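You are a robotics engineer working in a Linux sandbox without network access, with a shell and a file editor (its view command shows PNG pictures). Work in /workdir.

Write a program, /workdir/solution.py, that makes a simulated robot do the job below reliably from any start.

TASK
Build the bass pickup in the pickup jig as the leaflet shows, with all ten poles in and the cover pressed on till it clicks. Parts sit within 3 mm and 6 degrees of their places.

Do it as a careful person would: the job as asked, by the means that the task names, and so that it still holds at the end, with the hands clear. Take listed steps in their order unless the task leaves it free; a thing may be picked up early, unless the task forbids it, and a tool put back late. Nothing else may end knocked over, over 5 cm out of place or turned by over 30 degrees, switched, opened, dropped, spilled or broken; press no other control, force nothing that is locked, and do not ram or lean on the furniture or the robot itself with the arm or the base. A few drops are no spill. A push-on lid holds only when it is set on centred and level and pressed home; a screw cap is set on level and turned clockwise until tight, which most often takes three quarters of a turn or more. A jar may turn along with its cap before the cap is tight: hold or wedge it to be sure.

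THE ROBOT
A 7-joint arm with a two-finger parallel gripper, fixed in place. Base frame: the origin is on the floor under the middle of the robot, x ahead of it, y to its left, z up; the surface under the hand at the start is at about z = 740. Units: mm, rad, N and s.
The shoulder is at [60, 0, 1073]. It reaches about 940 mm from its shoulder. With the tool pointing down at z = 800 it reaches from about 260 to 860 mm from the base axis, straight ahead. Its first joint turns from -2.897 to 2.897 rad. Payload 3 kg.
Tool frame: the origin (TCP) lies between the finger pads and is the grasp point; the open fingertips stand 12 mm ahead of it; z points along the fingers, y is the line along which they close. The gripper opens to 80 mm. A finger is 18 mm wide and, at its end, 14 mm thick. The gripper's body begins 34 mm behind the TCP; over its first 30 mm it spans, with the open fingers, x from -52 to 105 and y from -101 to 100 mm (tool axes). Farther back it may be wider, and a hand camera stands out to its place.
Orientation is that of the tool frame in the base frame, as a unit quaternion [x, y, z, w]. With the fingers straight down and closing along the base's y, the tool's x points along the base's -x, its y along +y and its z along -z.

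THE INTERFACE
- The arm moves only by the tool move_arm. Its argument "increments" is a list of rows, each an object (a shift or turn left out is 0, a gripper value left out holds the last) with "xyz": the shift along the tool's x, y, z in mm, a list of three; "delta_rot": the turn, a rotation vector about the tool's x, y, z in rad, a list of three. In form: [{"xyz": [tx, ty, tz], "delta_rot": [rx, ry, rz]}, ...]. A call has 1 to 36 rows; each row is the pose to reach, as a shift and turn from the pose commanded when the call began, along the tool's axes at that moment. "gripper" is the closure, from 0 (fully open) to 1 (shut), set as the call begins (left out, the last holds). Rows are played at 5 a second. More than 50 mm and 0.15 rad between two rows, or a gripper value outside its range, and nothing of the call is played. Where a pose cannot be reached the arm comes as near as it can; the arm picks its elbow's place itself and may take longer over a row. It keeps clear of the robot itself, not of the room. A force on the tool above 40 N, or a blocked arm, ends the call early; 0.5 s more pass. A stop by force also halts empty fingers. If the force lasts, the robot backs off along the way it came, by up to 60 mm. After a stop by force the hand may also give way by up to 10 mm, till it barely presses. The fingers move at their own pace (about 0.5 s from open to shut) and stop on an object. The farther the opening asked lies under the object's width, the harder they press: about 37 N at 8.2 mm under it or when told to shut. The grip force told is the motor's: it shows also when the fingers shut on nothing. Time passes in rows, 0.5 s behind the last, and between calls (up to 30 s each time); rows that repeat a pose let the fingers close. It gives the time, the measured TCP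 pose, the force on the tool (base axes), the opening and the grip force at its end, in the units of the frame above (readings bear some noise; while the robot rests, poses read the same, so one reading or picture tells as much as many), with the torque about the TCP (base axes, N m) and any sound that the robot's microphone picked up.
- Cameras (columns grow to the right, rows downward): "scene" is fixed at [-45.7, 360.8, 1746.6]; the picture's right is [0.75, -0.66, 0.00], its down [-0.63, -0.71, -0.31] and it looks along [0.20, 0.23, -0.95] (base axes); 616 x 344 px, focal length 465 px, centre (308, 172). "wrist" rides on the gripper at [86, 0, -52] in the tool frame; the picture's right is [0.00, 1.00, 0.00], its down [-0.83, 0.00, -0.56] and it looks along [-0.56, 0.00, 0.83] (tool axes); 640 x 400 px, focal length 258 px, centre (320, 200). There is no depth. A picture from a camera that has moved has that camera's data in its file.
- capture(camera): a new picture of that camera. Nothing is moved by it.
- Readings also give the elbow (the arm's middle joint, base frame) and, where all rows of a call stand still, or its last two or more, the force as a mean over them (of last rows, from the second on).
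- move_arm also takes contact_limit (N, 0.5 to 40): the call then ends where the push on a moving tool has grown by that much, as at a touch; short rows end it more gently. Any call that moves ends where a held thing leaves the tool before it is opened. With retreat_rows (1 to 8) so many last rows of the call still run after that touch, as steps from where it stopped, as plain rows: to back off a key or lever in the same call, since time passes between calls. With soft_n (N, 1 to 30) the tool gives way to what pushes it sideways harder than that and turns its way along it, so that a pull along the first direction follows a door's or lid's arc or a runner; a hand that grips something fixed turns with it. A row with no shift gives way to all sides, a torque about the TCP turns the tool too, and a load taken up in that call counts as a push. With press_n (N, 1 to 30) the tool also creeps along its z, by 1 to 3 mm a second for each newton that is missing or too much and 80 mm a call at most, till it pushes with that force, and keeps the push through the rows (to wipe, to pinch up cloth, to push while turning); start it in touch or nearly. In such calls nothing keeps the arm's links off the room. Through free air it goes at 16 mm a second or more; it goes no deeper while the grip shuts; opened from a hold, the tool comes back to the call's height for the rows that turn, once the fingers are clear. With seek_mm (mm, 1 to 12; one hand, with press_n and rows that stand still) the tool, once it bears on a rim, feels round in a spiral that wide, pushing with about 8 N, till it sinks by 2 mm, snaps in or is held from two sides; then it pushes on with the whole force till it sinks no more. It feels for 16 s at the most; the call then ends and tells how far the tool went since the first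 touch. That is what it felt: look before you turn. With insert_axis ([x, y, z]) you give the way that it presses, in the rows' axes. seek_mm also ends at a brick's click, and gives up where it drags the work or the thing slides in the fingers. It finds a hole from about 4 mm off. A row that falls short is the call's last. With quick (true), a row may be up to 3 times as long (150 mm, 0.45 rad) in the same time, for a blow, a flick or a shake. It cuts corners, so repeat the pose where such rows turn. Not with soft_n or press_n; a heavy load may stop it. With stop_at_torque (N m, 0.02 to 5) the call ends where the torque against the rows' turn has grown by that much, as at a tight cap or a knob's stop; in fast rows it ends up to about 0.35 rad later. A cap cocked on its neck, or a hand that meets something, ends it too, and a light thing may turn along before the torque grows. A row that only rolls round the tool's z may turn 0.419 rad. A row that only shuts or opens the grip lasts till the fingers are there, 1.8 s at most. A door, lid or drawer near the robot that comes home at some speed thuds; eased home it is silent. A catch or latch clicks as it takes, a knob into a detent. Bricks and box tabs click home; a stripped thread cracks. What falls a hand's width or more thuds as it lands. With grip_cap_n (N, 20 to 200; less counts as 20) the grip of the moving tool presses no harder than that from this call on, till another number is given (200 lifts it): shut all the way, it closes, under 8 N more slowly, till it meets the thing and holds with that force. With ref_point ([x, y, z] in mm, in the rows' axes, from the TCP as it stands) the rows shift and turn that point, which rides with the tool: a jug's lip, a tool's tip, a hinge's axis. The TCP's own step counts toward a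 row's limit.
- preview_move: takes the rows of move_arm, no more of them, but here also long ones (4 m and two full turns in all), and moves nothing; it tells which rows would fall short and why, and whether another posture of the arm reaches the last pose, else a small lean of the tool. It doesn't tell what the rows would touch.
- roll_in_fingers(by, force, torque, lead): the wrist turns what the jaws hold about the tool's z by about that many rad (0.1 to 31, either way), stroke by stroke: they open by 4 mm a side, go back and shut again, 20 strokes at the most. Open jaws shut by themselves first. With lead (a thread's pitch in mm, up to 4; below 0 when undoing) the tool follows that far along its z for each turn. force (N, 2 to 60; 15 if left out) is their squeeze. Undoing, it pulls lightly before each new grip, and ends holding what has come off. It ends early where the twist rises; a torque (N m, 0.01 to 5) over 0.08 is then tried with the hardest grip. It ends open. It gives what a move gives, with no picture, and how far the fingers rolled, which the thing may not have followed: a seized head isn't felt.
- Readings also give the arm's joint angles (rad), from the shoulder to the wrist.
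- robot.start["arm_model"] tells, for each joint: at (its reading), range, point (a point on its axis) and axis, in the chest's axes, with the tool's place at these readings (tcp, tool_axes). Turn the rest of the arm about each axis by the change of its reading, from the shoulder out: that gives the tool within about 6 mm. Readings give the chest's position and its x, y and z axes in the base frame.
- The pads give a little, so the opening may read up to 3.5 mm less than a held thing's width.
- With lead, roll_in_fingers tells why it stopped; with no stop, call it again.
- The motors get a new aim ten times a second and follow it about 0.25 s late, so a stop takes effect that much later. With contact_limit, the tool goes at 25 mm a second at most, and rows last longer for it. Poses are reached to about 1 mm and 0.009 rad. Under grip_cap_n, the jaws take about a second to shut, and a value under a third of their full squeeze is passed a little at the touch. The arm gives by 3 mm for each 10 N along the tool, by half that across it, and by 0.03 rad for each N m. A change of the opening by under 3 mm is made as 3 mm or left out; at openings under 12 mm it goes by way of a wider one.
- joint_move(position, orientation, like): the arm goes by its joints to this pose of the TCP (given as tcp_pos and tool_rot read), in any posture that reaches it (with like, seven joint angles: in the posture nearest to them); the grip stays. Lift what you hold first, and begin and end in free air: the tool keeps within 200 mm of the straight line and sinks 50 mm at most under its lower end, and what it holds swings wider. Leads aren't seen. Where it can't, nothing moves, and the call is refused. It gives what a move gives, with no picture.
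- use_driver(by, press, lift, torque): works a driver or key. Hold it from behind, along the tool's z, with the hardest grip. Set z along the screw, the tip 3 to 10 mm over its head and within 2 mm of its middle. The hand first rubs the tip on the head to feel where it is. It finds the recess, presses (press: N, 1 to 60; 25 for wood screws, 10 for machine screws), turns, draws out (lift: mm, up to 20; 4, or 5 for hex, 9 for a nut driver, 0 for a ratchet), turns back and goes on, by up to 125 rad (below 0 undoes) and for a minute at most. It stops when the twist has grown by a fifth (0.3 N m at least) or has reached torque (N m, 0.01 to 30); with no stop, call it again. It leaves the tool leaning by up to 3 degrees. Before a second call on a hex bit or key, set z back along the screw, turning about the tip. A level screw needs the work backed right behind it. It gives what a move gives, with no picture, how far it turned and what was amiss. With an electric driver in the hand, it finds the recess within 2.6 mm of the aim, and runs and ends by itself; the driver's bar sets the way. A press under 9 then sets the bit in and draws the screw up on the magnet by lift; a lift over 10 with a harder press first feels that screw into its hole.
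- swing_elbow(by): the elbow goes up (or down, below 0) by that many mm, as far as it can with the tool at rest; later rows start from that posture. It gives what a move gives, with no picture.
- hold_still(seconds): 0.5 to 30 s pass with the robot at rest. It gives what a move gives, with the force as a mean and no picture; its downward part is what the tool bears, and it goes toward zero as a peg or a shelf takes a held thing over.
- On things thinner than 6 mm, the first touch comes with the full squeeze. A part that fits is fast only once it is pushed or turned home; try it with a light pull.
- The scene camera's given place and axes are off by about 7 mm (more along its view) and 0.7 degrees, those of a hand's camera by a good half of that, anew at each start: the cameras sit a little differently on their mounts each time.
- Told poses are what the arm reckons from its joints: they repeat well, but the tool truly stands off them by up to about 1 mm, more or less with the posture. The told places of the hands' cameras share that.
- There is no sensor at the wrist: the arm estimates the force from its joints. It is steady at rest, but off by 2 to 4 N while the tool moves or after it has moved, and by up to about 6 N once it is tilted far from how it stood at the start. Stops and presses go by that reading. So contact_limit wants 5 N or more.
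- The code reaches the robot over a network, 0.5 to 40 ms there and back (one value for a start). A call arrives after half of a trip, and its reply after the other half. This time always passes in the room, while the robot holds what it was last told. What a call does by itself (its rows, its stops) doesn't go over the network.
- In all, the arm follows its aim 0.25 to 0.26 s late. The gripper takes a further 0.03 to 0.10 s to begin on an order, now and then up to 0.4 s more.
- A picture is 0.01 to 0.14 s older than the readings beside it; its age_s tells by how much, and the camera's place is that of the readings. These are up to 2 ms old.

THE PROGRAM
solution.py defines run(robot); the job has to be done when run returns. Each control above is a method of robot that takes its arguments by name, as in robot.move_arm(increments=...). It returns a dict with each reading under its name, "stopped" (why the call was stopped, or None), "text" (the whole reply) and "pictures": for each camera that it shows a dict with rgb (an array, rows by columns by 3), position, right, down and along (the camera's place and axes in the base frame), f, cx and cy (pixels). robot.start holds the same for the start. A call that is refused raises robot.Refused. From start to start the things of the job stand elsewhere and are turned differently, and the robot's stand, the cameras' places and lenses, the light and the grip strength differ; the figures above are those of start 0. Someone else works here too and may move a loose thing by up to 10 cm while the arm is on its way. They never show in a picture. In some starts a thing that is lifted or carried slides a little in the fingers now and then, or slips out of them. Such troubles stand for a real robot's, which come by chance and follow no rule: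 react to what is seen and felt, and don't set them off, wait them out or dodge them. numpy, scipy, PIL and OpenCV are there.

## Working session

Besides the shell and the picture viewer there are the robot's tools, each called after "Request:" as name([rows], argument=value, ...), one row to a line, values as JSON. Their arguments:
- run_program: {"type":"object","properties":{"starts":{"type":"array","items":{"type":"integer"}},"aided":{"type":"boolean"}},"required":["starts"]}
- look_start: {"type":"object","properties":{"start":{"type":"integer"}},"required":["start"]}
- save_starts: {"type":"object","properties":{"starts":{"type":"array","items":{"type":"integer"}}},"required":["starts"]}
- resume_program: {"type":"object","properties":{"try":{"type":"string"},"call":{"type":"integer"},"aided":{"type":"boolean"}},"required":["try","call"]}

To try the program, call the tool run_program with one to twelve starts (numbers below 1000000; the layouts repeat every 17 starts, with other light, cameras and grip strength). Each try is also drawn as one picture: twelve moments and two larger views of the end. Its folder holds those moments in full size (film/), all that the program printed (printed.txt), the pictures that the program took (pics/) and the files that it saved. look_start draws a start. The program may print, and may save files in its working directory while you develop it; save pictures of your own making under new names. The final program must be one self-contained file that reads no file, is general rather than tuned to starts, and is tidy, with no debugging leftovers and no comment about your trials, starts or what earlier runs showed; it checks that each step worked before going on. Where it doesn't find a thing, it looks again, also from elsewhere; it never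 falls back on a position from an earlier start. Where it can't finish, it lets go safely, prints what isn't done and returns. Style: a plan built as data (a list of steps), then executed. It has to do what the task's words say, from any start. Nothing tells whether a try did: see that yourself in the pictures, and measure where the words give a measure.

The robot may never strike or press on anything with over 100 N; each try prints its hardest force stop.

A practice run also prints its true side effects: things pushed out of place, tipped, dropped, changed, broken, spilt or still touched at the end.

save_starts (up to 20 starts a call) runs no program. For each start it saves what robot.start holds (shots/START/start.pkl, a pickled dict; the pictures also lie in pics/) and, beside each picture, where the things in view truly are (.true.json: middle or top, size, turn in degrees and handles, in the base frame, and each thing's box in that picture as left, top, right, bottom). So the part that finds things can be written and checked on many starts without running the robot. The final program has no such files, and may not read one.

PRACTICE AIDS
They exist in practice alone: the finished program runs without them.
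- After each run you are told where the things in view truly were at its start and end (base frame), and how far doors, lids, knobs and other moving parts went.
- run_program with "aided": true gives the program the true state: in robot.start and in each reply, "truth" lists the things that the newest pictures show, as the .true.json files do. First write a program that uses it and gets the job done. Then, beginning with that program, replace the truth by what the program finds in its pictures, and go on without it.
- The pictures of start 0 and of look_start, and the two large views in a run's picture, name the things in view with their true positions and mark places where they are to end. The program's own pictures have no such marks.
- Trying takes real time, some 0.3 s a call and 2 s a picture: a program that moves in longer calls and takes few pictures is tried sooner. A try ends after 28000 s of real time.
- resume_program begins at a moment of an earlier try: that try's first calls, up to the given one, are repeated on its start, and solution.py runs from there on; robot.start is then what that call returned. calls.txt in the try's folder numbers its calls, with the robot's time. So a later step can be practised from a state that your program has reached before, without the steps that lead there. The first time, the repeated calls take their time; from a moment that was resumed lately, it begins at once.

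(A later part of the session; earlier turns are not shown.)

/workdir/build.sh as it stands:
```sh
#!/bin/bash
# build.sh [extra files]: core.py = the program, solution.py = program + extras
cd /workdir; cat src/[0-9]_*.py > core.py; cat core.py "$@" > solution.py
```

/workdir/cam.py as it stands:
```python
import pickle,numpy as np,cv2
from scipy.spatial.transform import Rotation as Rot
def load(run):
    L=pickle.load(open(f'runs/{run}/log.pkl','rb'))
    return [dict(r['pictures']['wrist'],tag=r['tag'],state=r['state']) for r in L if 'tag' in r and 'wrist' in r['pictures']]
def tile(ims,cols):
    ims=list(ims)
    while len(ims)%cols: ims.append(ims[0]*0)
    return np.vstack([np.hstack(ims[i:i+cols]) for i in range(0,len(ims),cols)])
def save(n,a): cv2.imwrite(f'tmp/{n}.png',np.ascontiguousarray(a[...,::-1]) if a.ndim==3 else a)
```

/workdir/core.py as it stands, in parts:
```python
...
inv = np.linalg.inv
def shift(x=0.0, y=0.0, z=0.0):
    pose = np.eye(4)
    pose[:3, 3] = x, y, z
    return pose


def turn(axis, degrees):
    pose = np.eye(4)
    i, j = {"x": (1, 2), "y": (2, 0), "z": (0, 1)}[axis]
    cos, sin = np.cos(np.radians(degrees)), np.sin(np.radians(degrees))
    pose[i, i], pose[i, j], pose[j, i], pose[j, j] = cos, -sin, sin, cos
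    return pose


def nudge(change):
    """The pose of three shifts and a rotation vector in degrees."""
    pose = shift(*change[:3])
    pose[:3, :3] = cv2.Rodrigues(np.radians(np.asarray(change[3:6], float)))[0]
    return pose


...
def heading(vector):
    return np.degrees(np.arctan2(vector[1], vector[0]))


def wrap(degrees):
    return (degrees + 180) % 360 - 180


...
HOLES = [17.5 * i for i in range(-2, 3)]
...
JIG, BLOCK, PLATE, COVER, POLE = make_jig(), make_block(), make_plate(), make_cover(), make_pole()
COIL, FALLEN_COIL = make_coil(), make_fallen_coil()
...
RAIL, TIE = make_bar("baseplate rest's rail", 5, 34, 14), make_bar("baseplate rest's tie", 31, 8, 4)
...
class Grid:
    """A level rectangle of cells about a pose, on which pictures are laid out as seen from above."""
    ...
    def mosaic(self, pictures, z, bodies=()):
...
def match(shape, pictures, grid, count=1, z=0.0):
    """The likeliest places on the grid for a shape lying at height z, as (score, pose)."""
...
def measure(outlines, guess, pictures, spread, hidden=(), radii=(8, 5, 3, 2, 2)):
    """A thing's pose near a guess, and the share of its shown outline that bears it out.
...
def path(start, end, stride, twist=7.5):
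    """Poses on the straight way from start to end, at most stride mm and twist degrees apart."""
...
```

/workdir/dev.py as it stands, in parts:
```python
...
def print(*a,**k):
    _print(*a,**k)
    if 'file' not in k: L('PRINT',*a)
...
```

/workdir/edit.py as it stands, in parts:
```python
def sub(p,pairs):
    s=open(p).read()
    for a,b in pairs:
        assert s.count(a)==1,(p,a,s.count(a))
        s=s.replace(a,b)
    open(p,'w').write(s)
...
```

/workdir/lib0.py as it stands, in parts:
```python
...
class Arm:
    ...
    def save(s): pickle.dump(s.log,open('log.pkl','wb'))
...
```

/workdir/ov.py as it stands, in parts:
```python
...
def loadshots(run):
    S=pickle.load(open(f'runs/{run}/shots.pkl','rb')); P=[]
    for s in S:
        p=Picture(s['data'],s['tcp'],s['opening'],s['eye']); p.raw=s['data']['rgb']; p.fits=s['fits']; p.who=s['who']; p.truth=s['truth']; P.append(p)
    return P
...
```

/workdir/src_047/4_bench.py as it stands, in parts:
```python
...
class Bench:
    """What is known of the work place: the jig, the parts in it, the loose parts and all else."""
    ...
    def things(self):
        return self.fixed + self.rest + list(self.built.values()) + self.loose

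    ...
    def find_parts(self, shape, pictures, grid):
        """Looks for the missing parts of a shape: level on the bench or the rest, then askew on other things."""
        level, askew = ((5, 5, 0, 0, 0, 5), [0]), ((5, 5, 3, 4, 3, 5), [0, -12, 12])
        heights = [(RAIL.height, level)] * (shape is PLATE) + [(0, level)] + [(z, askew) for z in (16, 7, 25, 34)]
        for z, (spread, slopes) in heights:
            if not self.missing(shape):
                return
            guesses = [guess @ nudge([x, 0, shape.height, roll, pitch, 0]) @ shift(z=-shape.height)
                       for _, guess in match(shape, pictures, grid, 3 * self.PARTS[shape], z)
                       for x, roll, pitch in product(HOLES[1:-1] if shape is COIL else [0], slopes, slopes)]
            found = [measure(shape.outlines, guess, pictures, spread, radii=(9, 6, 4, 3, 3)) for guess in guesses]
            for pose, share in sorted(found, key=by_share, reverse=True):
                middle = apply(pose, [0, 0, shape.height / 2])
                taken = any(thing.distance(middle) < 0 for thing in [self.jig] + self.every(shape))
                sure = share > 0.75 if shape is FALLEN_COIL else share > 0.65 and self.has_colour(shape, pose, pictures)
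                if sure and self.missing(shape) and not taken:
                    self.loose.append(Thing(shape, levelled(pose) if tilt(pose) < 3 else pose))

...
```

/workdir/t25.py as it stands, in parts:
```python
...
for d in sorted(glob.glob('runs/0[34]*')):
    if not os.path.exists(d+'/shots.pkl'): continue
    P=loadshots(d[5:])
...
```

```bash
cd /workdir && cat > t26.py <<'EOF'
import sys,pickle,glob,os,re
from core import *
from ov import loadshots,overlay
from cam import tile,save
def surveys(run):
    P=loadshots(run); t=open(f'runs/{run}/log.txt').read()
    m=re.findall(r'jig \[\s*(\S+)\s+(\S+)\s+(\S+?)\s*\] (\S+)',t)[-1]
    jig=shift(*map(float,m[:3]))@turn('z',float(m[3])-90)
    out=[];cur=[]
    for n,p in enumerate(P):
        p.n=n
        if p.who=='survey': cur.append(p)
        elif cur:
            first=cur[0].n
            out.append((P[first-2:first] if out else [])+cur); cur=[]
    return jig,out
if __name__=='__main__':
  for run in sys.argv[1:]:
    jig,S=surveys(run)
    for pics in S:
        coarse=Grid(jig,440,320,2.5)
        print(run,pics[0].n,len(pics))
        for sc,g in match(BLOCK,pics,coarse,3,0):
            pose,share=measure(BLOCK.outlines,g,pics,(5,5,0,0,0,5),radii=(9,6,4,3,3))
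            print('   ',round(sc,2),g[:3,3].round(),round(heading(g[:,0])),'->',pose[:3,3].round(),round(heading(pose[:,0])),round(share,2))
EOF
python3 t26.py 054_start173 044_start118
```

```text
054_start173 7 8
    0.5 [ 625. -229.  740.] 2 -> [ 631. -229.  740.] 0 1.0
    0.44 [585. -49. 740.] -90 -> [585. -50. 740.] -90 0.32
    0.32 [ 775. -136.  740.] -86 -> [ 775. -137.  740.] -88 0.2
054_start173 28 10
    0.44 [ 623. -214.  740.] -2 -> [ 621. -214.  740.] 0 0.19
    0.34 [752.  84. 740.] 78 -> [752.  81. 740.] 76 0.11
    0.31 [ 775. -136.  740.] -86 -> [ 775. -135.  740.] -88 0.2
054_start173 74 10
    0.45 [ 623. -214.  740.] -2 -> [ 621. -214.  740.] 0 0.17
    0.34 [755.  84. 740.] 78 -> [756.  84. 740.] 81 0.11
    0.32 [ 775. -136.  740.] -86 -> [ 775. -135.  740.] -88 0.18
054_start173 101 10
    0.46 [ 628. -232.  740.] 2 -> [ 631. -229.  740.] 0 1.0
    0.34 [767.  84. 740.] -90 -> [768.  88. 740.] -88 0.2
    0.31 [ 775. -129.  740.] -86 -> [ 775. -130.  740.] -88 0.17
044_start118 7 8
    0.56 [380. 627. 739.] 92 -> [380. 630. 739.] 90 1.0
    0.41 [200. 584. 739.] 0 -> [201. 585. 739.] 0 0.37
    0.33 [-87. 924. 739.] 88 -> [-86. 928. 739.] 88 0.16
044_start118 31 10
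    0.51 [380. 627. 739.] 92 -> [380. 630. 739.] 90 1.0
    0.33 [-87. 924. 739.] 88 -> [-86. 927. 739.] 88 0.15
    0.3 [128. 712. 739.] 8 -> [125. 715. 739.] 5 0.07
044_start118 44 10
    0.49 [368. 627. 739.] 88 -> [367. 630. 739.] 90 0.28
    0.31 [-127.  864.  739.] 8 -> [-125.  859.  739.] 8 0.13
    0.3 [218. 769. 739.] 176 -> [222. 769. 739.] 179 0.24
044_start118 73 10
    0.51 [380. 627. 739.] 92 -> [380. 630. 739.] 90 1.0
    0.33 [-87. 924. 739.] 88 -> [-86. 927. 739.] 88 0.11
    0.3 [270. 770. 739.] 0 -> [266. 767. 739.] -1 0.21
```

```bash
cd /workdir && cat > t27.py <<'EOF'
from t26 import *
ims=[]
for run,k in (('054_start173',0),('054_start173',1),('044_start118',0),('044_start118',2)):
    jig,S=surveys(run); pics=S[k]
    g=Grid(jig@shift(150,0),200,125,0.625)
    im=g.mosaic(pics,18)
    mix=np.array([[1/3,3,0],[1/3,-3,3],[1/3,0,-3]])
    ims.append(np.clip(np.exp(im@inv(mix))-10,0,255).astype(np.uint8)[::-1][:400,:640])
save('a',tile(ims,2))
EOF
python3 t27.py
```

```text
(no output)
```

View /workdir/tmp/a.png

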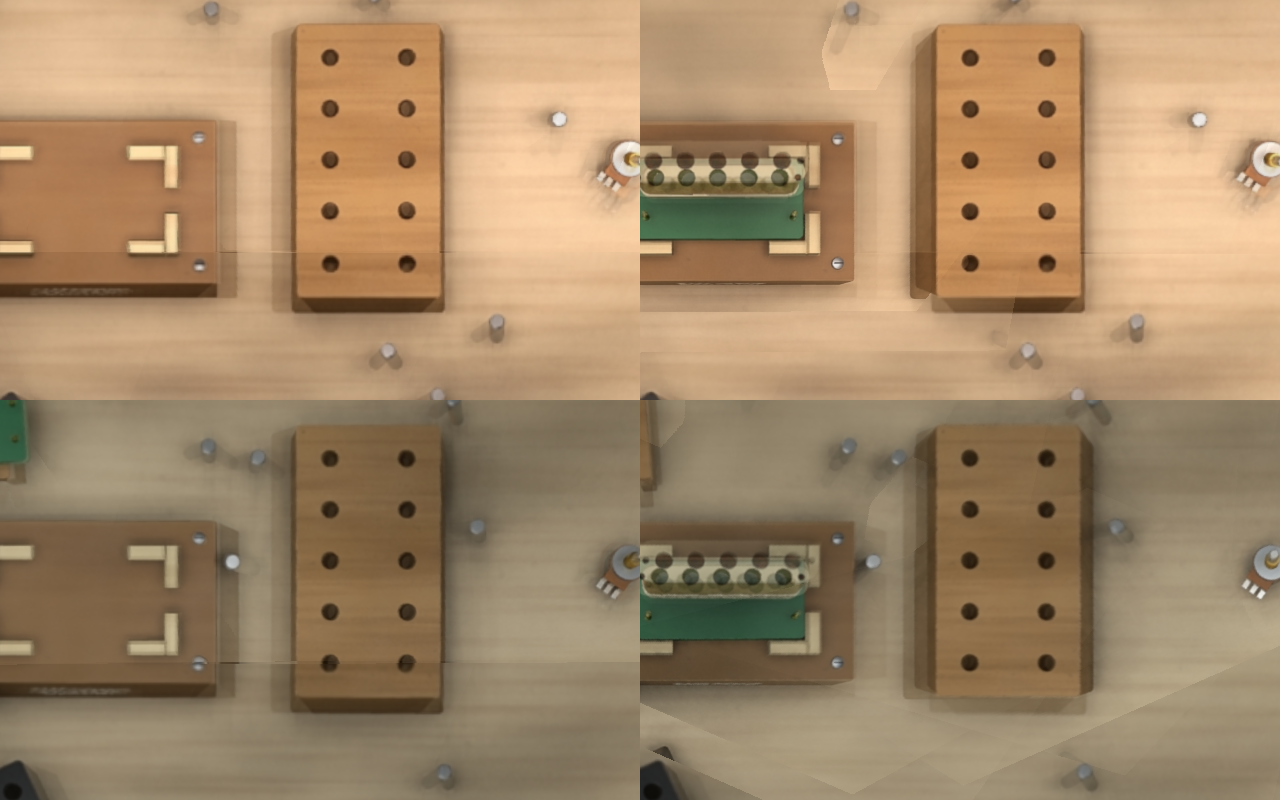

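```bash
cd /workdir && python3 - <<'EOF'
from edit import sub
sub('src/4_bench.py',[('''        """Looks for the missing parts of a shape: level on the bench or the rest, then askew on other things."""
''','''        """Looks for the missing parts of a shape: level on the bench or the rest, then askew on other things.

        A match may be off by a hole along a coil, or by the width of the block's dark sides.
        """
'''),
('''        heights = [(RAIL.height, level)] * (shape is PLATE) + [(0, level)] + [(z, askew) for z in (16, 7, 25, 34)]
''','''        heights = [(RAIL.height, level)] * (shape is PLATE) + [(0, level)]
        heights += [(z, askew) for z in (16, 7, 25, 34) if shape is not BLOCK]
        xs, ys = {COIL: (HOLES[1:-1], [0]), BLOCK: ((-12, 0, 12), (-12, 0, 12))}.get(shape, ([0], [0]))
'''),
('nudge([x, 0, shape.height, roll, pitch, 0])','nudge([x, y, shape.height, roll, pitch, 0])'),
('for x, roll, pitch in product(HOLES[1:-1] if shape is COIL else [0], slopes, slopes)]','for x, y, roll, pitch in product(xs, ys, slopes, slopes)]')])
EOF
./build.sh; cat > t28.py <<'EOF'
from t26 import *
from multiprocessing import Pool
import time
def one(run):
    out=[]
    try: jig,S=surveys(run)
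    except Exception as e: return [(run,repr(e))]
    for pics in S:
        if len(pics)<6: continue
        b=Bench(jig); coarse=Grid(jig,440,320,2.5); b.wood=np.median(coarse.mosaic(pics,0),axis=(0,1))
        t=time.process_time(); b.find_parts(BLOCK,pics,coarse); t=time.process_time()-t
        out.append((run,pics[0].n,[((inv(jig)@x.pose)[:2,3].round().tolist(),round(wrap(2*heading((inv(jig)@x.pose)[:,0]))/2)) for x in b.loose],round(t,1)))
    return out
if __name__=='__main__':
    cv2.setNumThreads(1)
    runs=[d[5:] for d in sorted(glob.glob('runs/04[2-79]*')+glob.glob('runs/054*')) if os.path.exists(d+'/shots.pkl')]
    with Pool(4) as p:
        R=[r for o in p.map(one,runs) for r in o]
    print(len(R),'none:',[r for r in R if len(r)<3 or not r[2]])
    from collections import Counter
    print(Counter((round(r[2][0][0][0]/4)*4,round(r[2][0][0][1]/4)*4,abs(r[2][0][1])) for r in R if len(r)>2 and r[2]))
    print(max(r[3] for r in R if len(r)>2))
    print([r for r in R if r[0] in('054_start173','044_start118')])
EOF
OMP_NUM_THREADS=1 timeout 550 python3 t28.py
```

```text
96 none: []
Counter({(180, 24, 90): 63, (188, 64, 80): 16, (168, 8, 90): 5, (208, 40, 79): 4, (208, 68, 86): 3, (180, 28, 90): 2, (184, 64, 80): 1, (176, 28, 90): 1, (208, 68, 87): 1})
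3.1
[('044_start118', 7, [([180.0, 25.0], -90)], 2.7), ('044_start118', 31, [([180.0, 25.0], -90)], 2.5), ('044_start118', 44, [([180.0, 25.0], -90)], 2.7), ('044_start118', 73, [([180.0, 25.0], -90)], 2.9), ('054_start173', 7, [([180.0, 25.0], 90)], 2.9), ('054_start173', 28, [([180.0, 25.0], 90)], 2.8), ('054_start173', 74, [([180.0, 25.0], 90)], 2.6), ('054_start173', 101, [([180.0, 25.0], 90)], 2.5)]
```

```bash
cd /workdir && ./build.sh && cp solution.py final_055.py && python3 -c "import solution" && awk 'length>120' solution.py | wc -l; grep -c "pickle\|truth\|open(" solution.py; md5sum solution.py
```

```text
0
0
44955724800eff1a182b23691be44e32  solution.py
```

Request:
run_program(starts=[181,182,183,184,185,186,187,188,189,190,191,192])

```text
start 181: the program ran to its end; ended at 1343 s after 914 calls; force stops 0; side effects: none; picture: runs/055_start181/film.png
truly, at the start (base frame, mm): green baseplate middle [737.0, 367.0, 758.0], turned -87.0 degrees; wound bass coil middle [727.0, 478.0, 747.0], turned 31.0 degrees; wound bass coil middle [518.0, 536.0, 747.0], turned -71.0 degrees; pole piece middle [532.0, 94.0, 750.0], turned 58.0 degrees; pole piece middle [556.0, 195.0, 750.0], turned -163.0 degrees; pole piece middle [499.0, 126.0, 750.0], turned -94.0 degrees; pole piece middle [681.0, 235.0, 745.0], turned 81.0 degrees; pole piece middle [676.0, 307.0, 750.0], turned 74.0 degrees; pole piece middle [748.0, 35.0, 745.0], turned 73.0 degrees; pole piece middle [512.0, 223.0, 750.0], turned 38.0 degrees; black bass cover middle [449.0, 347.0, 749.0], turned -45.0 degrees
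truly, at the end (base frame, mm): green baseplate middle [605.0, 300.0, 760.0], turned -90.0 degrees; wound bass coil middle [594.0, 301.0, 766.0], turned 90.0 degrees; wound bass coil middle [617.0, 301.0, 766.0], turned -90.0 degrees; pole piece middle [568.0, 375.0, 761.0], turned -119.0 degrees; black bass cover middle [449.0, 347.0, 749.0], turned -45.0 degrees; control pot middle [560.0, -106.0, 757.0], turned -70.0 degrees; control pot middle [626.0, -42.0, 757.0], turned -125.0 degrees; drilled pole block middle [646.0, 90.0, 749.0], turned -101.0 degrees; control pot middle [693.0, -104.0, 757.0], turned -30.0 degrees
put in pole 10: the part slipped out of the fingers
put in pole 10: no loose pole is to be seen
put in pole 10: no loose pole is to be seen
put in pole 10: no loose pole is to be seen
put in pole 10: no loose pole is to be seen
put in pole 10: no loose pole is to be seen
put in pole 10: no loose pole is to be seen
put in pole 10: the pole is not where it was
Not done: put in pole 10; check the poles; set the cover on; press the cover till it clicks; check the cover and clear the hand

start 182: the program ran to its end; ended at 576 s after 372 calls; force stops 0; side effects: none; picture: runs/055_start182/film.png
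truly, at the start (base frame, mm): green baseplate middle [527.0, 669.0, 758.0], turned -58.0 degrees; wound bass coil middle [324.0, 474.0, 747.0], turned -65.0 degrees; wound bass coil middle [386.0, 649.0, 747.0], turned 75.0 degrees; pole piece middle [404.0, 564.0, 750.0], turned -44.0 degrees; pole piece middle [460.0, 368.0, 750.0], turned 168.0 degrees; pole piece middle [553.0, 351.0, 750.0], turned 114.0 degrees; pole piece middle [631.0, 465.0, 750.0], turned 31.0 degrees; pole piece middle [634.0, 262.0, 750.0], turned 4.0 degrees; pole piece middle [651.0, 602.0, 750.0], turned 6.0 degrees; pole piece middle [752.0, 410.0, 750.0], turned -143.0 degrees; pole piece middle [489.0, 381.0, 750.0], turned 53.0 degrees; pole piece middle [617.0, 639.0, 750.0], turned -63.0 degrees; pole piece middle [529.0, 286.0, 750.0], turned 164.0 degrees; black bass cover middle [600.0, 560.0, 749.0], turned -35.0 degrees
truly, at the end (base frame, mm): green baseplate middle [499.0, 499.0, 760.0], turned -45.0 degrees; wound bass coil middle [506.0, 507.0, 766.0], turned -45.0 degrees; wound bass coil middle [490.0, 491.0, 766.0], turned 135.0 degrees; pole piece middle [481.0, 532.0, 769.0], turned -49.0 degrees; pole piece middle [506.0, 507.0, 769.0], turned 173.0 degrees; pole piece middle [478.0, 503.0, 769.0], turned 169.0 degrees; pole piece middle [494.0, 520.0, 769.0], turned 36.0 degrees; pole piece middle [531.0, 483.0, 769.0], turned 7.0 degrees; pole piece middle [490.0, 491.0, 769.0], turned 20.0 degrees; pole piece middle [466.0, 516.0, 769.0], turned -137.0 degrees; pole piece middle [515.0, 466.0, 769.0], turned 170.0 degrees; pole piece middle [502.0, 479.0, 769.0], turned -47.0 degrees; pole piece middle [518.0, 495.0, 769.0], turned 159.0 degrees;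 black bass cover middle [499.0, 499.0, 768.0], turned -45.0 degrees; baseplate rest middle [527.0, 669.0, 747.0], turned -58.0 degrees; drilled pole block middle [646.0, 387.0, 749.0], turned -43.0 degrees
lay the baseplate in the jig: held like this, the baseplate can't be set low enough
put in pole 2: the part slipped out of the fingers
The pickup is built and its cover has clicked.

start 183: the program ran to its end; ended at 436 s after 270 calls; force stops 0; side effects: none; picture: runs/055_start183/film.png
truly, at the start (base frame, mm): green baseplate middle [75.0, 725.0, 758.0], turned 0.0 degrees; wound bass coil middle [124.0, 483.0, 747.0], turned 168.0 degrees; wound bass coil middle [-53.0, 735.0, 747.0], turned -19.0 degrees; pole piece middle [404.0, 739.0, 750.0], turned 102.0 degrees; pole piece middle [366.0, 728.0, 750.0], turned 39.0 degrees; pole piece middle [374.0, 514.0, 750.0], turned 93.0 degrees; pole piece middle [317.0, 539.0, 750.0], turned 84.0 degrees; pole piece middle [418.0, 766.0, 750.0], turned 114.0 degrees; pole piece middle [365.0, 478.0, 750.0], turned 2.0 degrees; pole piece middle [407.0, 644.0, 750.0], turned 90.0 degrees; black bass cover middle [199.0, 718.0, 749.0], turned 151.0 degrees; control pot middle [557.0, 560.0, 757.0], turned 20.0 degrees; drilled pole block middle [330.0, 630.0, 749.0], turned 0.0 degrees; control pot middle [492.0, 626.0, 757.0], turned -35.0 degrees
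truly, at the end (base frame, mm): green baseplate middle [150.0, 605.0, 760.0], turned 0.0 degrees; wound bass coil middle [150.0, 617.0, 766.0], turned -180.0 degrees; wound bass coil middle [149.0, 594.0, 766.0], turned 0.0 degrees; pole piece middle [132.0, 594.0, 769.0], turned 142.0 degrees; pole piece middle [150.0, 594.0, 769.0], turned 80.0 degrees; pole piece middle [150.0, 617.0, 769.0], turned 94.0 degrees; pole piece middle [115.0, 617.0, 769.0], turned -44.0 degrees; pole piece middle [167.0, 594.0, 769.0], turned 134.0 degrees; pole piece middle [184.0, 595.0, 769.0], turned 173.0 degrees; pole piece middle [167.0, 617.0, 769.0], turned 3.0 degrees; pole piece middle [132.0, 617.0, 769.0], turned -76.0 degrees; pole piece middle [114.0, 594.0, 769.0], turned -138.0 degrees; pole piece middle [185.0, 617.0, 769.0], turned 90.0 degrees; black bass cover middle [150.0, 605.0, 768.0], turned -180.0 degrees; baseplate rest middle [75.0, 725.0, 747.0], turned 0.0 degrees; drilled pole block middle [330.0, 630.0, 749.0], turned 0.0 degrees
The pickup is built and its cover has clicked.

start 184: the program ran to its end; ended at 456 s after 291 calls; force stops 0; side effects: none; picture: runs/055_start184/film.png
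truly, at the start (base frame, mm): green baseplate middle [507.0, 605.0, 758.0], turned -32.0 degrees; wound bass coil middle [411.0, 293.0, 747.0], turned 43.0 degrees; wound bass coil middle [412.0, 577.0, 747.0], turned -59.0 degrees; pole piece middle [725.0, 466.0, 750.0], turned 167.0 degrees; pole piece middle [409.0, 503.0, 750.0], turned -86.0 degrees; pole piece middle [789.0, 318.0, 750.0], turned 3.0 degrees; pole piece middle [675.0, 244.0, 750.0], turned -130.0 degrees; pole piece middle [725.0, 316.0, 750.0], turned -27.0 degrees; pole piece middle [557.0, 231.0, 750.0], turned 55.0 degrees; pole piece middle [757.0, 264.0, 750.0], turned 57.0 degrees; pole piece middle [544.0, 267.0, 750.0], turned -55.0 degrees; pole piece middle [428.0, 509.0, 745.0], turned -140.0 degrees; pole piece middle [414.0, 405.0, 750.0], turned 107.0 degrees; black bass cover middle [630.0, 480.0, 749.0], turned -104.0 degrees; drilled pole block middle [643.0, 318.0, 749.0], turned -45.0 degrees; control pot middle [755.0, 201.0, 757.0], turned -80.0 degrees
truly, at the end (base frame, mm): green baseplate middle [499.0, 428.0, 760.0], turned -45.0 degrees; wound bass coil middle [508.0, 436.0, 766.0], turned -45.0 degrees; wound bass coil middle [491.0, 420.0, 766.0], turned -45.0 degrees; pole piece middle [504.0, 408.0, 769.0], turned -148.0 degrees; pole piece middle [495.0, 448.0, 769.0], turned -173.0 degrees; pole piece middle [491.0, 420.0, 769.0], turned 0.0 degrees; pole piece middle [466.0, 445.0, 769.0], turned -63.0 degrees; pole piece middle [533.0, 411.0, 769.0], turned -31.0 degrees; pole piece middle [520.0, 424.0, 769.0], turned 51.0 degrees; pole piece middle [479.0, 433.0, 769.0], turned 35.0 degrees; pole piece middle [508.0, 436.0, 769.0], turned -110.0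 degrees; pole piece middle [516.0, 396.0, 769.0], turned 8.0 degrees; pole piece middle [483.0, 460.0, 769.0], turned 102.0 degrees; black bass cover middle [499.0, 428.0, 768.0], turned -45.0 degrees; baseplate rest middle [507.0, 605.0, 747.0], turned -32.0 degrees; drilled pole block middle [643.0, 318.0, 749.0], turned -45.0 degrees
The pickup is built and its cover has clicked.

start 185: the program ran to its end; ended at 485 s after 315 calls; force stops 0; side effects: none; picture: runs/055_start185/film.png
truly, at the start (base frame, mm): green baseplate middle [396.0, 648.0, 758.0], turned -67.0 degrees; wound bass coil middle [209.0, 443.0, 747.0], turned 44.0 degrees; wound bass coil middle [237.0, 703.0, 747.0], turned 138.0 degrees; pole piece middle [684.0, 440.0, 750.0], turned -72.0 degrees; pole piece middle [437.0, 361.0, 750.0], turned 170.0 degrees; pole piece middle [456.0, 282.0, 750.0], turned 165.0 degrees; pole piece middle [266.0, 491.0, 750.0], turned 72.0 degrees; pole piece middle [525.0, 424.0, 750.0], turned 67.0 degrees; pole piece middle [484.0, 547.0, 750.0], turned -130.0 degrees; pole piece middle [627.0, 547.0, 750.0], turned 170.0 degrees; pole piece middle [602.0, 330.0, 750.0], turned 140.0 degrees; pole piece middle [708.0, 392.0, 750.0], turned 169.0 degrees; pole piece middle [467.0, 391.0, 750.0], turned -58.0 degrees; black bass cover middle [326.0, 384.0, 749.0], turned -178.0 degrees
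truly, at the end (base frame, mm): green baseplate middle [428.0, 499.0, 760.0], turned -45.0 degrees; wound bass coil middle [436.0, 507.0, 766.0], turned 135.0 degrees; wound bass coil middle [420.0, 491.0, 766.0], turned 135.0 degrees; pole piece middle [432.0, 478.0, 769.0], turned -157.0 degrees; pole piece middle [448.0, 494.0, 769.0], turned 166.0 degrees; pole piece middle [408.0, 503.0, 769.0], turned 159.0 degrees; pole piece middle [461.0, 482.0, 769.0], turned 78.0 degrees; pole piece middle [436.0, 506.0, 769.0], turned 72.0 degrees; pole piece middle [411.0, 531.0, 769.0], turned -135.0 degrees; pole piece middle [395.0, 515.0, 769.0], turned 166.0 degrees; pole piece middle [420.0, 490.0, 769.0], turned 107.0 degrees; pole piece middle [444.0, 466.0, 769.0], turned 174.0 degrees; pole piece middle [423.0, 519.0, 769.0], turned -32.0 degrees; black bass cover middle [428.0, 499.0, 768.0], turned -44.0 degrees; baseplate rest middle [396.0, 648.0, 747.0], turned -67.0 degrees; drilled pole block middle [573.0, 389.0, 749.0], turned -45.0 degrees
set the cover on: the part slipped out of the fingers
The pickup is built and its cover has clicked.

start 186: the program ran to its end; ended at 428 s after 270 calls; force stops 0; side effects: none; picture: runs/055_start186/film.png
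truly, at the start (base frame, mm): green baseplate middle [113.0, 713.0, 758.0], turned 4.0 degrees; wound bass coil middle [47.0, 607.0, 747.0], turned -120.0 degrees; wound bass coil middle [-115.0, 570.0, 747.0], turned 153.0 degrees; pole piece middle [223.0, 755.0, 750.0], turned -118.0 degrees; pole piece middle [448.0, 651.0, 750.0], turned -61.0 degrees; pole piece middle [183.0, 770.0, 750.0], turned 139.0 degrees; pole piece middle [311.0, 694.0, 750.0], turned -176.0 degrees; pole piece middle [134.0, 547.0, 750.0], turned -81.0 degrees; pole piece middle [280.0, 701.0, 750.0], turned 94.0 degrees; pole piece middle [428.0, 498.0, 750.0], turned 100.0 degrees; black bass cover middle [163.0, 449.0, 749.0], turned 115.0 degrees; baseplate rest middle [113.0, 713.0, 747.0], turned 4.0 degrees
truly, at the end (base frame, mm): green baseplate middle [200.0, 605.0, 760.0], turned 0.0 degrees; wound bass coil middle [199.0, 616.0, 766.0], turned 180.0 degrees; wound bass coil middle [200.0, 593.0, 766.0], turned 180.0 degrees; pole piece middle [217.0, 617.0, 769.0], turned -48.0 degrees; pole piece middle [182.0, 594.0, 769.0], turned -81.0 degrees; pole piece middle [234.0, 616.0, 769.0], turned -161.0 degrees; pole piece middle [199.0, 616.0, 769.0], turned -176.0 degrees; pole piece middle [200.0, 594.0, 769.0], turned -30.0 degrees; pole piece middle [165.0, 616.0, 769.0], turned -7.0 degrees; pole piece middle [182.0, 616.0, 769.0], turned 95.0 degrees; pole piece middle [217.0, 593.0, 769.0], turned 171.0 degrees; pole piece middle [165.0, 594.0, 769.0], turned 28.0 degrees; pole piece middle [235.0, 593.0, 769.0], turned -52.0 degrees; black bass cover middle [200.0, 605.0, 768.0], turned 180.0 degrees; baseplate rest middle [113.0, 713.0, 747.0], turned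 4.0 degrees; drilled pole block middle [380.0, 630.0, 749.0], turned 0.0 degrees
The pickup is built and its cover has clicked.

start 187: the program ran to its end; ended at 470 s after 292 calls; force stops 0; side effects: none; picture: runs/055_start187/film.png
truly, at the start (base frame, mm): green baseplate middle [43.0, 745.0, 758.0], turned 11.0 degrees; wound bass coil middle [44.0, 496.0, 747.0], turned 131.0 degrees; pole piece middle [197.0, 590.0, 750.0], turned -144.0 degrees; pole piece middle [175.0, 777.0, 750.0], turned 4.0 degrees; pole piece middle [204.0, 795.0, 750.0], turned -154.0 degrees; pole piece middle [180.0, 542.0, 750.0], turned 141.0 degrees; pole piece middle [370.0, 518.0, 750.0], turned -46.0 degrees; pole piece middle [221.0, 490.0, 750.0], turned -42.0 degrees; pole piece middle [285.0, 531.0, 750.0], turned -153.0 degrees; pole piece middle [228.0, 616.0, 750.0], turned -14.0 degrees; pole piece middle [371.0, 660.0, 750.0], turned -103.0 degrees; black bass cover middle [361.0, 767.0, 749.0], turned 176.0 degrees; drilled pole block middle [280.0, 630.0, 749.0], turned 0.0 degrees; baseplate rest middle [43.0, 745.0, 747.0], turned 11.0 degrees
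truly, at the end (base frame, mm): green baseplate middle [99.0, 606.0, 760.0], turned 0.0 degrees; wound bass coil middle [99.0, 594.0, 766.0], turned 180.0 degrees; wound bass coil middle [99.0, 617.0, 766.0], turned -180.0 degrees; pole piece middle [64.0, 617.0, 769.0], turned -142.0 degrees; pole piece middle [134.0, 617.0, 769.0], turned -75.0 degrees; pole piece middle [117.0, 594.0, 769.0], turned -103.0 degrees; pole piece middle [82.0, 617.0, 769.0], turned -164.0 degrees; pole piece middle [99.0, 617.0, 769.0], turned -137.0 degrees; pole piece middle [99.0, 594.0, 769.0], turned -45.0 degrees; pole piece middle [117.0, 617.0, 769.0], turned -42.0 degrees; pole piece middle [64.0, 594.0, 769.0], turned -153.0 degrees; pole piece middle [134.0, 594.0, 769.0], turned -15.0 degrees; pole piece middle [82.0, 595.0, 769.0], turned -153.0 degrees; black bass cover middle [99.0, 606.0, 768.0], turned 179.0 degrees; baseplate rest middle [43.0, 745.0, 747.0], turned 11.0 degrees; drilled pole block middle [280.0, 630.0, 749.0], turned 0.0 degrees
The pickup is built and its cover has clicked.

start 188: the program ran to its end; ended at 426 s after 271 calls; force stops 0; side effects: none; picture: runs/055_start188/film.png
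truly, at the start (base frame, mm): green baseplate middle [563.0, 538.0, 758.0], turned -55.0 degrees; wound bass coil middle [378.0, 365.0, 747.0], turned 147.0 degrees; wound bass coil middle [387.0, 532.0, 747.0], turned -102.0 degrees; pole piece middle [484.0, 570.0, 750.0], turned 63.0 degrees; pole piece middle [749.0, 255.0, 750.0], turned 126.0 degrees; pole piece middle [477.0, 308.0, 750.0], turned 46.0 degrees; pole piece middle [579.0, 155.0, 750.0], turned 61.0 degrees; pole piece middle [616.0, 190.0, 750.0], turned 148.0 degrees; pole piece middle [563.0, 194.0, 750.0], turned 94.0 degrees; pole piece middle [694.0, 214.0, 750.0], turned 59.0 degrees; pole piece middle [752.0, 410.0, 750.0], turned -162.0 degrees; pole piece middle [713.0, 488.0, 750.0], turned 35.0 degrees; pole piece middle [499.0, 281.0, 750.0], turned -54.0 degrees; black bass cover middle [644.0, 417.0, 749.0], turned -60.0 degrees; drilled pole block middle [679.0, 283.0, 749.0], turned -45.0 degrees
truly, at the end (base frame, mm): green baseplate middle [535.0, 392.0, 760.0], turned -45.0 degrees; wound bass coil middle [543.0, 400.0, 766.0], turned 135.0 degrees; wound bass coil middle [527.0, 384.0, 766.0], turned -45.0 degrees; pole piece middle [542.0, 400.0, 769.0], turned 60.0 degrees; pole piece middle [527.0, 384.0, 769.0], turned 111.0 degrees; pole piece middle [518.0, 425.0, 769.0], turned 41.0 degrees; pole piece middle [515.0, 396.0, 769.0], turned 146.0 degrees; pole piece middle [568.0, 376.0, 769.0], turned 83.0 degrees; pole piece middle [555.0, 388.0, 769.0], turned 87.0 degrees; pole piece middle [502.0, 409.0, 769.0], turned 116.0 degrees; pole piece middle [539.0, 372.0, 769.0], turned -117.0 degrees; pole piece middle [552.0, 360.0, 769.0], turned 60.0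 degrees; pole piece middle [531.0, 413.0, 769.0], turned -125.0 degrees; black bass cover middle [535.0, 392.0, 768.0], turned -45.0 degrees; baseplate rest middle [563.0, 538.0, 747.0], turned -55.0 degrees; drilled pole block middle [679.0, 283.0, 749.0], turned -45.0 degrees
The pickup is built and its cover has clicked.

start 189: the program ran to its end; ended at 461 s after 296 calls; force stops 0; side effects: none; picture: runs/055_start189/film.png
truly, at the start (base frame, mm): green baseplate middle [591.0, 39.0, 758.0], turned -124.0 degrees; wound bass coil middle [406.0, -220.0, 747.0], turned 155.0 degrees; wound bass coil middle [393.0, -96.0, 747.0], turned 10.0 degrees; pole piece middle [562.0, -270.0, 750.0], turned -105.0 degrees; pole piece middle [499.0, -375.0, 750.0], turned 128.0 degrees; pole piece middle [579.0, -402.0, 750.0], turned 39.0 degrees; pole piece middle [654.0, -384.0, 750.0], turned -21.0 degrees; pole piece middle [612.0, -247.0, 750.0], turned 38.0 degrees; pole piece middle [740.0, -407.0, 750.0], turned -32.0 degrees; pole piece middle [786.0, -305.0, 750.0], turned 63.0 degrees; pole piece middle [587.0, -277.0, 750.0], turned -112.0 degrees; pole piece middle [642.0, -422.0, 750.0], turned -40.0 degrees; pole piece middle [582.0, -41.0, 750.0], turned 46.0 degrees; black bass cover middle [733.0, -105.0, 749.0], turned -80.0 degrees; drilled pole block middle [630.0, -330.0, 749.0], turned -90.0 degrees; control pot middle [560.0, -557.0, 757.0], turned -70.0 degrees
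truly, at the end (base frame, mm): green baseplate middle [604.0, -150.0, 760.0], turned -90.0 degrees; wound bass coil middle [616.0, -150.0, 766.0], turned 90.0 degrees; wound bass coil middle [593.0, -150.0, 766.0], turned 90.0 degrees; pole piece middle [616.0, -150.0, 769.0], turned -126.0 degrees; pole piece middle [616.0, -185.0, 769.0], turned 137.0 degrees; pole piece middle [592.0, -115.0, 769.0], turned 101.0 degrees; pole piece middle [592.0, -168.0, 769.0], turned -60.0 degrees; pole piece middle [616.0, -115.0, 769.0], turned 40.0 degrees; pole piece middle [592.0, -150.0, 769.0], turned -1.0 degrees; pole piece middle [616.0, -167.0, 769.0], turned 123.0 degrees; pole piece middle [593.0, -185.0, 769.0], turned -111.0 degrees; pole piece middle [592.0, -133.0, 769.0], turned -39.0 degrees; pole piece middle [616.0, -132.0, 769.0], turned 46.0 degrees; black bass cover middle [604.0, -150.0, 768.0], turned -90.0 degrees; drilled pole block middle [630.0, -330.0, 749.0], turned -90.0 degrees; baseplate rest middle [591.0, 39.0, 747.0], turned -124.0 degrees
set coil 1 on its pins: the coil is not where it was
The pickup is built and its cover has clicked.

start 190: the program ran to its end; ended at 411 s after 267 calls; force stops 0; side effects: none; picture: runs/055_start190/film.png
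truly, at the start (base frame, mm): green baseplate middle [751.0, 71.0, 758.0], turned -84.0 degrees; wound bass coil middle [691.0, 232.0, 747.0], turned 93.0 degrees; wound bass coil middle [494.0, 89.0, 747.0], turned -165.0 degrees; pole piece middle [655.0, -349.0, 750.0], turned -29.0 degrees; pole piece middle [795.0, -247.0, 750.0], turned 40.0 degrees; pole piece middle [724.0, -132.0, 750.0], turned 22.0 degrees; pole piece middle [511.0, -242.0, 750.0], turned 107.0 degrees; pole piece middle [529.0, -310.0, 750.0], turned 91.0 degrees; pole piece middle [474.0, -185.0, 750.0], turned -28.0 degrees; pole piece middle [471.0, -130.0, 750.0], turned -121.0 degrees; pole piece middle [733.0, -234.0, 750.0], turned 97.0 degrees; pole piece middle [483.0, -273.0, 750.0], turned -92.0 degrees; pole piece middle [673.0, 36.0, 750.0], turned 39.0 degrees; black bass cover middle [431.0, -20.0, 749.0], turned 38.0 degrees; baseplate rest middle [751.0, 71.0, 747.0], turned -84.0 degrees; drilled pole block middle [630.0, -230.0, 749.0], turned -90.0 degrees
truly, at the end (base frame, mm): green baseplate middle [605.0, -50.0, 760.0], turned -90.0 degrees; wound bass coil middle [594.0, -50.0, 766.0], turned 90.0 degrees; wound bass coil middle [617.0, -51.0, 766.0], turned -90.0 degrees; pole piece middle [594.0, -85.0, 769.0], turned -29.0 degrees; pole piece middle [594.0, -68.0, 769.0], turned -19.0 degrees; pole piece middle [617.0, -33.0, 769.0], turned -70.0 degrees; pole piece middle [617.0, -86.0, 769.0], turned 107.0 degrees; pole piece middle [594.0, -50.0, 769.0], turned -169.0 degrees; pole piece middle [617.0, -68.0, 769.0], turned -28.0 degrees; pole piece middle [617.0, -50.0, 769.0], turned -120.0 degrees; pole piece middle [594.0, -15.0, 769.0],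 turned 98.0 degrees; pole piece middle [594.0, -33.0, 769.0], turned -141.0 degrees; pole piece middle [617.0, -15.0, 769.0], turned 40.0 degrees; black bass cover middle [605.0, -50.0, 768.0], turned 90.0 degrees; baseplate rest middle [751.0, 71.0, 747.0], turned -84.0 degrees; drilled pole block middle [630.0, -230.0, 749.0], turned -90.0 degrees
The pickup is built and its cover has clicked.

start 191: the program ran to its end; ended at 451 s after 290 calls; force stops 0; side effects: none; picture: runs/055_start191/film.png
truly, at the start (base frame, mm): green baseplate middle [68.0, 720.0, 758.0], turned 1.0 degrees; wound bass coil middle [6.0, 525.0, 747.0], turned 174.0 degrees; wound bass coil middle [-59.0, 601.0, 747.0], turned 25.0 degrees; pole piece middle [388.0, 627.0, 745.0], turned 108.0 degrees; pole piece middle [436.0, 569.0, 750.0], turned -177.0 degrees; pole piece middle [394.0, 541.0, 750.0], turned 56.0 degrees; pole piece middle [379.0, 587.0, 750.0], turned 29.0 degrees; black bass cover middle [201.0, 699.0, 749.0], turned -22.0 degrees
truly, at the end (base frame, mm): green baseplate middle [151.0, 606.0, 760.0], turned 0.0 degrees; wound bass coil middle [151.0, 617.0, 766.0], turned -180.0 degrees; wound bass coil middle [151.0, 594.0, 766.0], turned 0.0 degrees; pole piece middle [186.0, 618.0, 769.0], turned 61.0 degrees; pole piece middle [151.0, 594.0, 769.0], turned -130.0 degrees; pole piece middle [134.0, 617.0, 769.0], turned 107.0 degrees; pole piece middle [116.0, 617.0, 769.0], turned 139.0 degrees; pole piece middle [186.0, 594.0, 769.0], turned 2.0 degrees; pole piece middle [151.0, 617.0, 769.0], turned -47.0 degrees; pole piece middle [168.0, 594.0, 769.0], turned -156.0 degrees; pole piece middle [133.0,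 594.0, 769.0], turned 55.0 degrees; pole piece middle [169.0, 617.0, 769.0], turned 44.0 degrees; pole piece middle [116.0, 594.0, 769.0], turned 89.0 degrees; black bass cover middle [151.0, 606.0, 768.0], turned 0.0 degrees; baseplate rest middle [68.0, 720.0, 747.0], turned 1.0 degrees; drilled pole block middle [321.0, 614.0, 749.0], turned 0.0 degrees
The pickup is built and its cover has clicked.

start 192: the program ran to its end; ended at 540 s after 335 calls; force stops 0; side effects: none; picture: runs/055_start192/film.png
truly, at the start (base frame, mm): green baseplate middle [-20.0, 737.0, 758.0], turned 2.0 degrees; wound bass coil middle [-150.0, 784.0, 747.0], turned 171.0 degrees; wound bass coil middle [-143.0, 660.0, 747.0], turned -95.0 degrees; pole piece middle [10.0, 793.0, 750.0], turned 172.0 degrees; pole piece middle [299.0, 543.0, 750.0], turned -159.0 degrees; pole piece middle [23.0, 514.0, 750.0], turned -49.0 degrees; pole piece middle [71.0, 546.0, 750.0], turned 26.0 degrees; pole piece middle [338.0, 532.0, 750.0], turned 90.0 degrees; pole piece middle [203.0, 787.0, 750.0], turned -170.0 degrees; pole piece middle [-32.0, 525.0, 750.0], turned -106.0 degrees; pole piece middle [151.0, 555.0, 750.0], turned -169.0 degrees; pole piece middle [61.0, 668.0, 750.0], turned 67.0 degrees; black bass cover middle [110.0, 754.0, 749.0], turned -1.0 degrees; baseplate rest middle [-20.0, 737.0, 747.0], turned 2.0 degrees; drilled pole block middle [237.0, 669.0, 749.0], turned -10.0 degrees
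truly, at the end (base frame, mm): green baseplate middle [50.0, 605.0, 760.0], turned 0.0 degrees; wound bass coil middle [49.0, 593.0, 766.0], turned -180.0 degrees; wound bass coil middle [49.0, 616.0, 766.0], turned 0.0 degrees; pole piece middle [84.0, 616.0, 769.0], turned -119.0 degrees; pole piece middle [32.0, 594.0, 769.0], turned -159.0 degrees; pole piece middle [31.0, 616.0, 769.0], turned 42.0 degrees; pole piece middle [67.0, 593.0, 769.0], turned 76.0 degrees; pole piece middle [84.0, 594.0, 769.0], turned 168.0 degrees; pole piece middle [49.0, 593.0, 769.0], turned 155.0 degrees; pole piece middle [15.0, 594.0, 769.0], turned -170.0 degrees; pole piece middle [67.0, 617.0, 769.0], turned -56.0 degrees; pole piece middle [49.0, 616.0, 769.0], turned -169.0 degrees; pole piece middle [14.0, 616.0, 769.0], turned 70.0 degrees; black bass cover middle [50.0, 605.0, 768.0], turned 0.0 degrees; baseplate rest middle [-20.0, 737.0, 747.0], turned 2.0 degrees; drilled pole block middle [237.0, 668.0, 749.0], turned -10.0 degrees
set coil 2 on its pins: the coil is not where it was
The pickup is built and its cover has clicked.
```

```bash
cd /workdir && cat resume.py; ls runs/055_start181/pics | wc -l; ls runs/055_start181/pics | sed -n 140,175p | tr '\n' ' '; awk '{d=$2-p; p=$2; if($4=="move_arm") printf "%s:%.1f ", $1, d; else if($4=="capture") printf "C "; else printf "| "}' runs/055_start181/calls.txt | fold -w 200 | head -14
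```

```text
# ======== development only: begin in the middle of the job
def _stock(job):
    job.arm.go(raised(job.arm.aim,30))
    pictures=job.look_at_stack(); job.bench.survey(pictures+[job.view(apply(job.bench.jig.pose,[x,-135,0]),job.bench.back,-15,250) for x in(-85,85)],200,200)
    job.bench.loose=[]; job.bench.rest=[]
    job.bench.built[PLATE_SEAT]=Thing(PLATE,job.seat_pose(PLATE_SEAT))
    job.take_stock()
    if all(s in job.bench.built for s in COIL_SEATS): job.take_stock()
PLAN[2]=Step('stock',_stock)
PLAN.insert(0,Step('up',lambda job:job.arm.go(raised(job.arm.aim,100))))
PLAN[:]=PLAN[:8]
def _jig(job):
    job.arm.go(raised(job.arm.aim,100)); t=job.robot.capture(camera='scene')['truth']
    p=[x for x in t if x['name']=='green baseplate'][0]; pose=shift(*p['centre'][:2],740)@turn('z',p['yaw'])
    job.bench=Bench(pose@turn('z',0 if abs(wrap(heading(pose[:,1])-bearing(pose[:3,3])))<90 else 180))
PLAN[0:2]=[Step('jig',_jig)]
ATTEMPTS=3
570
275_wrist.png 280_wrist.json 280_wrist.png 283_wrist.json 283_wrist.png 297_wrist.json 297_wrist.png 300_wrist.json 300_wrist.png 308_wrist.json 308_wrist.png 310_wrist.json 310_wrist.png 313_wrist.json 313_wrist.png 316_wrist.json 316_wrist.png 319_wrist.json 319_wrist.png 322_wrist.json 322_wrist.png 325_wrist.json 325_wrist.png 329_wrist.json 329_wrist.png 332_wrist.json 332_wrist.png 335_wrist.json 335_wrist.png 338_wrist.json 338_wrist.png 341_wrist.json 341_wrist.png 344_wrist.json 344_wrist.png 347_wrist.json | C | 4:2.7 C 6:5.8 C 8:4.3 C 10:2.7 C 12:4.8 C 14:2.3 C 16:3.7 C | 19:6.5 C | 22:2.5 C | 25:2.5 C | 28:2.5 C | 31:2.7 C | 34:2.5 C | 37:2.5 C | 40:2.5 C | 43:4.5 C 45:4.2 46:1.9 C 48:1.3 | 50:2.7 C 5
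2:3.0 53:1.1 54:1.5 55:5.1 C 57:2.5 C | 60:4.9 C 62:4.1 63:1.9 C 65:1.4 | 67:3.5 C 69:3.2 70:1.3 71:1.5 72:5.1 C 74:2.6 C | 77:2.9 C 79:4.1 80:2.0 81:1.3 | 83:4.9 84:2.8 85:1.3 86:1.7 | 88:2.1 C 90:4.
1 91:1.9 C 93:1.4 | 95:3.2 C 97:2.9 98:0.7 99:1.3 100:1.5 101:5.3 C 103:2.4 C | 106:2.3 C 108:4.1 109:2.0 C 111:1.3 | 113:2.1 C 115:3.4 116:1.5 117:1.5 C | 120:3.2 C 122:4.1 123:1.9 C 125:1.3 | 127:2.
6 C 129:3.1 130:1.3 131:1.5 C | 134:2.6 C 136:4.1 137:1.9 C 139:1.3 | 141:2.6 C 143:3.1 144:1.3 145:1.5 C | 148:2.3 C 150:4.1 151:1.9 C 153:1.4 | 155:2.5 C 157:3.4 158:1.1 159:1.5 C | 162:2.1 C 164:4.
2 165:1.9 C 167:1.3 | 169:2.3 C 171:3.1 172:1.3 173:1.5 C | 176:2.5 C 178:4.2 179:1.9 C 181:1.3 | 183:3.4 C 185:3.1 186:1.3 187:1.5 C | 190:2.9 C 192:4.2 193:1.9 C 195:1.3 | 197:3.3 C 199:2.6 200:1.1 
201:1.5 C | 204:5.8 C 206:4.1 207:1.9 C 209:1.3 | 211:3.7 C 213:3.3 214:1.3 215:1.5 C | 218:2.8 C | 221:5.9 222:4.1 223:1.9 224:1.3 | 226:5.2 227:2.6 228:1.4 229:1.7 | 231:3.5 C 233:4.1 234:1.9 C 236:
1.4 | 238:3.3 C 240:3.1 241:1.3 242:1.5 C | 245:3.7 C | 248:5.7 249:4.2 250:1.8 251:1.3 | 253:7.2 254:2.7 255:1.3 256:1.9 | 258:3.3 C 260:4.2 261:1.8 C 263:1.4 | 265:1.5 266:1.3 267:1.5 268:4.9 C 270:
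2.5 C | 273:3.2 C | 276:2.5 C | 279:2.5 C | 282:2.6 C | 285:2.7 C | 288:2.5 C | 291:2.5 C | 294:2.5 C | 297:3.0 C | 300:1.8 C | 303:1.9 C | 306:1.7 C | 309:2.9 C | 312:1.7 C | 315:3.0 C | 318:2.9 C | 
321:3.3 C | 324:2.7 C | 327:2.9 C | 330:2.9 C | 333:2.7 C | 336:2.7 C | 339:2.7 C | 342:2.5 C | 345:2.5 C | 348:5.0 C | 351:1.9 C | 354:4.2 C | 357:1.7 358:1.1 359:1.1 C | 362:1.9 C | 365:4.1 C | 368:
1.7 C | 371:1.7 C 373:1.2 374:5.1 C 376:2.5 C | 379:3.1 C | 382:2.3 C | 385:2.5 C | 388:2.7 C | 391:2.9 C | 394:2.4 C | 397:2.5 C | 400:3.1 C | 403:3.2 C | 406:5.5 C | 409:4.1 C | 412:1.7 C | 415:2.9 
C | 418:2.9 C | 421:4.1 C | 424:3.1 C | 427:2.7 C | 430:3.2 C | 433:3.1 C | 436:2.8 C | 439:0.9 | 441:3.8 442:1.1 443:1.1 C | 446:3.1 C | 449:2.5 C | 452:2.5 C | 455:3.5 456:1.1 457:1.1 C | 460:7.7 C 
| 463:4.3 C | 466:4.3 C | 469:6.3 C | 472:4.1 C | 475:4.3 C 477:1.1 478:2.8 C 480:2.3 C | 483:3.2 C | 486:2.5 C | 489:3.1 C | 492:2.3 C | 495:2.7 C | 498:2.3 C | 501:2.6 C | 504:3.1 C | 507:3.1 C | 51
0:1.7 C | 513:1.7 C | 516:3.6 C | 519:5.6 C | 522:1.7 C | 525:5.7 C | 528:2.9 C | 531:2.9 C | 534:2.9 C | 537:2.8 C | 540:0.9 | 542:3.7 C | 545:2.8 C | 548:2.3 C | 551:2.5 C | 554:5.3 C | 557:4.8 C | 
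560:5.5 C | 563:1.9 C | 566:4.1 C | 569:4.7 C | 572:6.9 C | 575:3.3 C 577:1.2 578:1.5 579:4.7 C 581:2.5 C | 584:3.1 C | 587:2.7 C | 590:2.3 C | 593:3.1 C | 596:3.0 C | 599:2.3 C | 602:2.5 C | 605:2.7 
```

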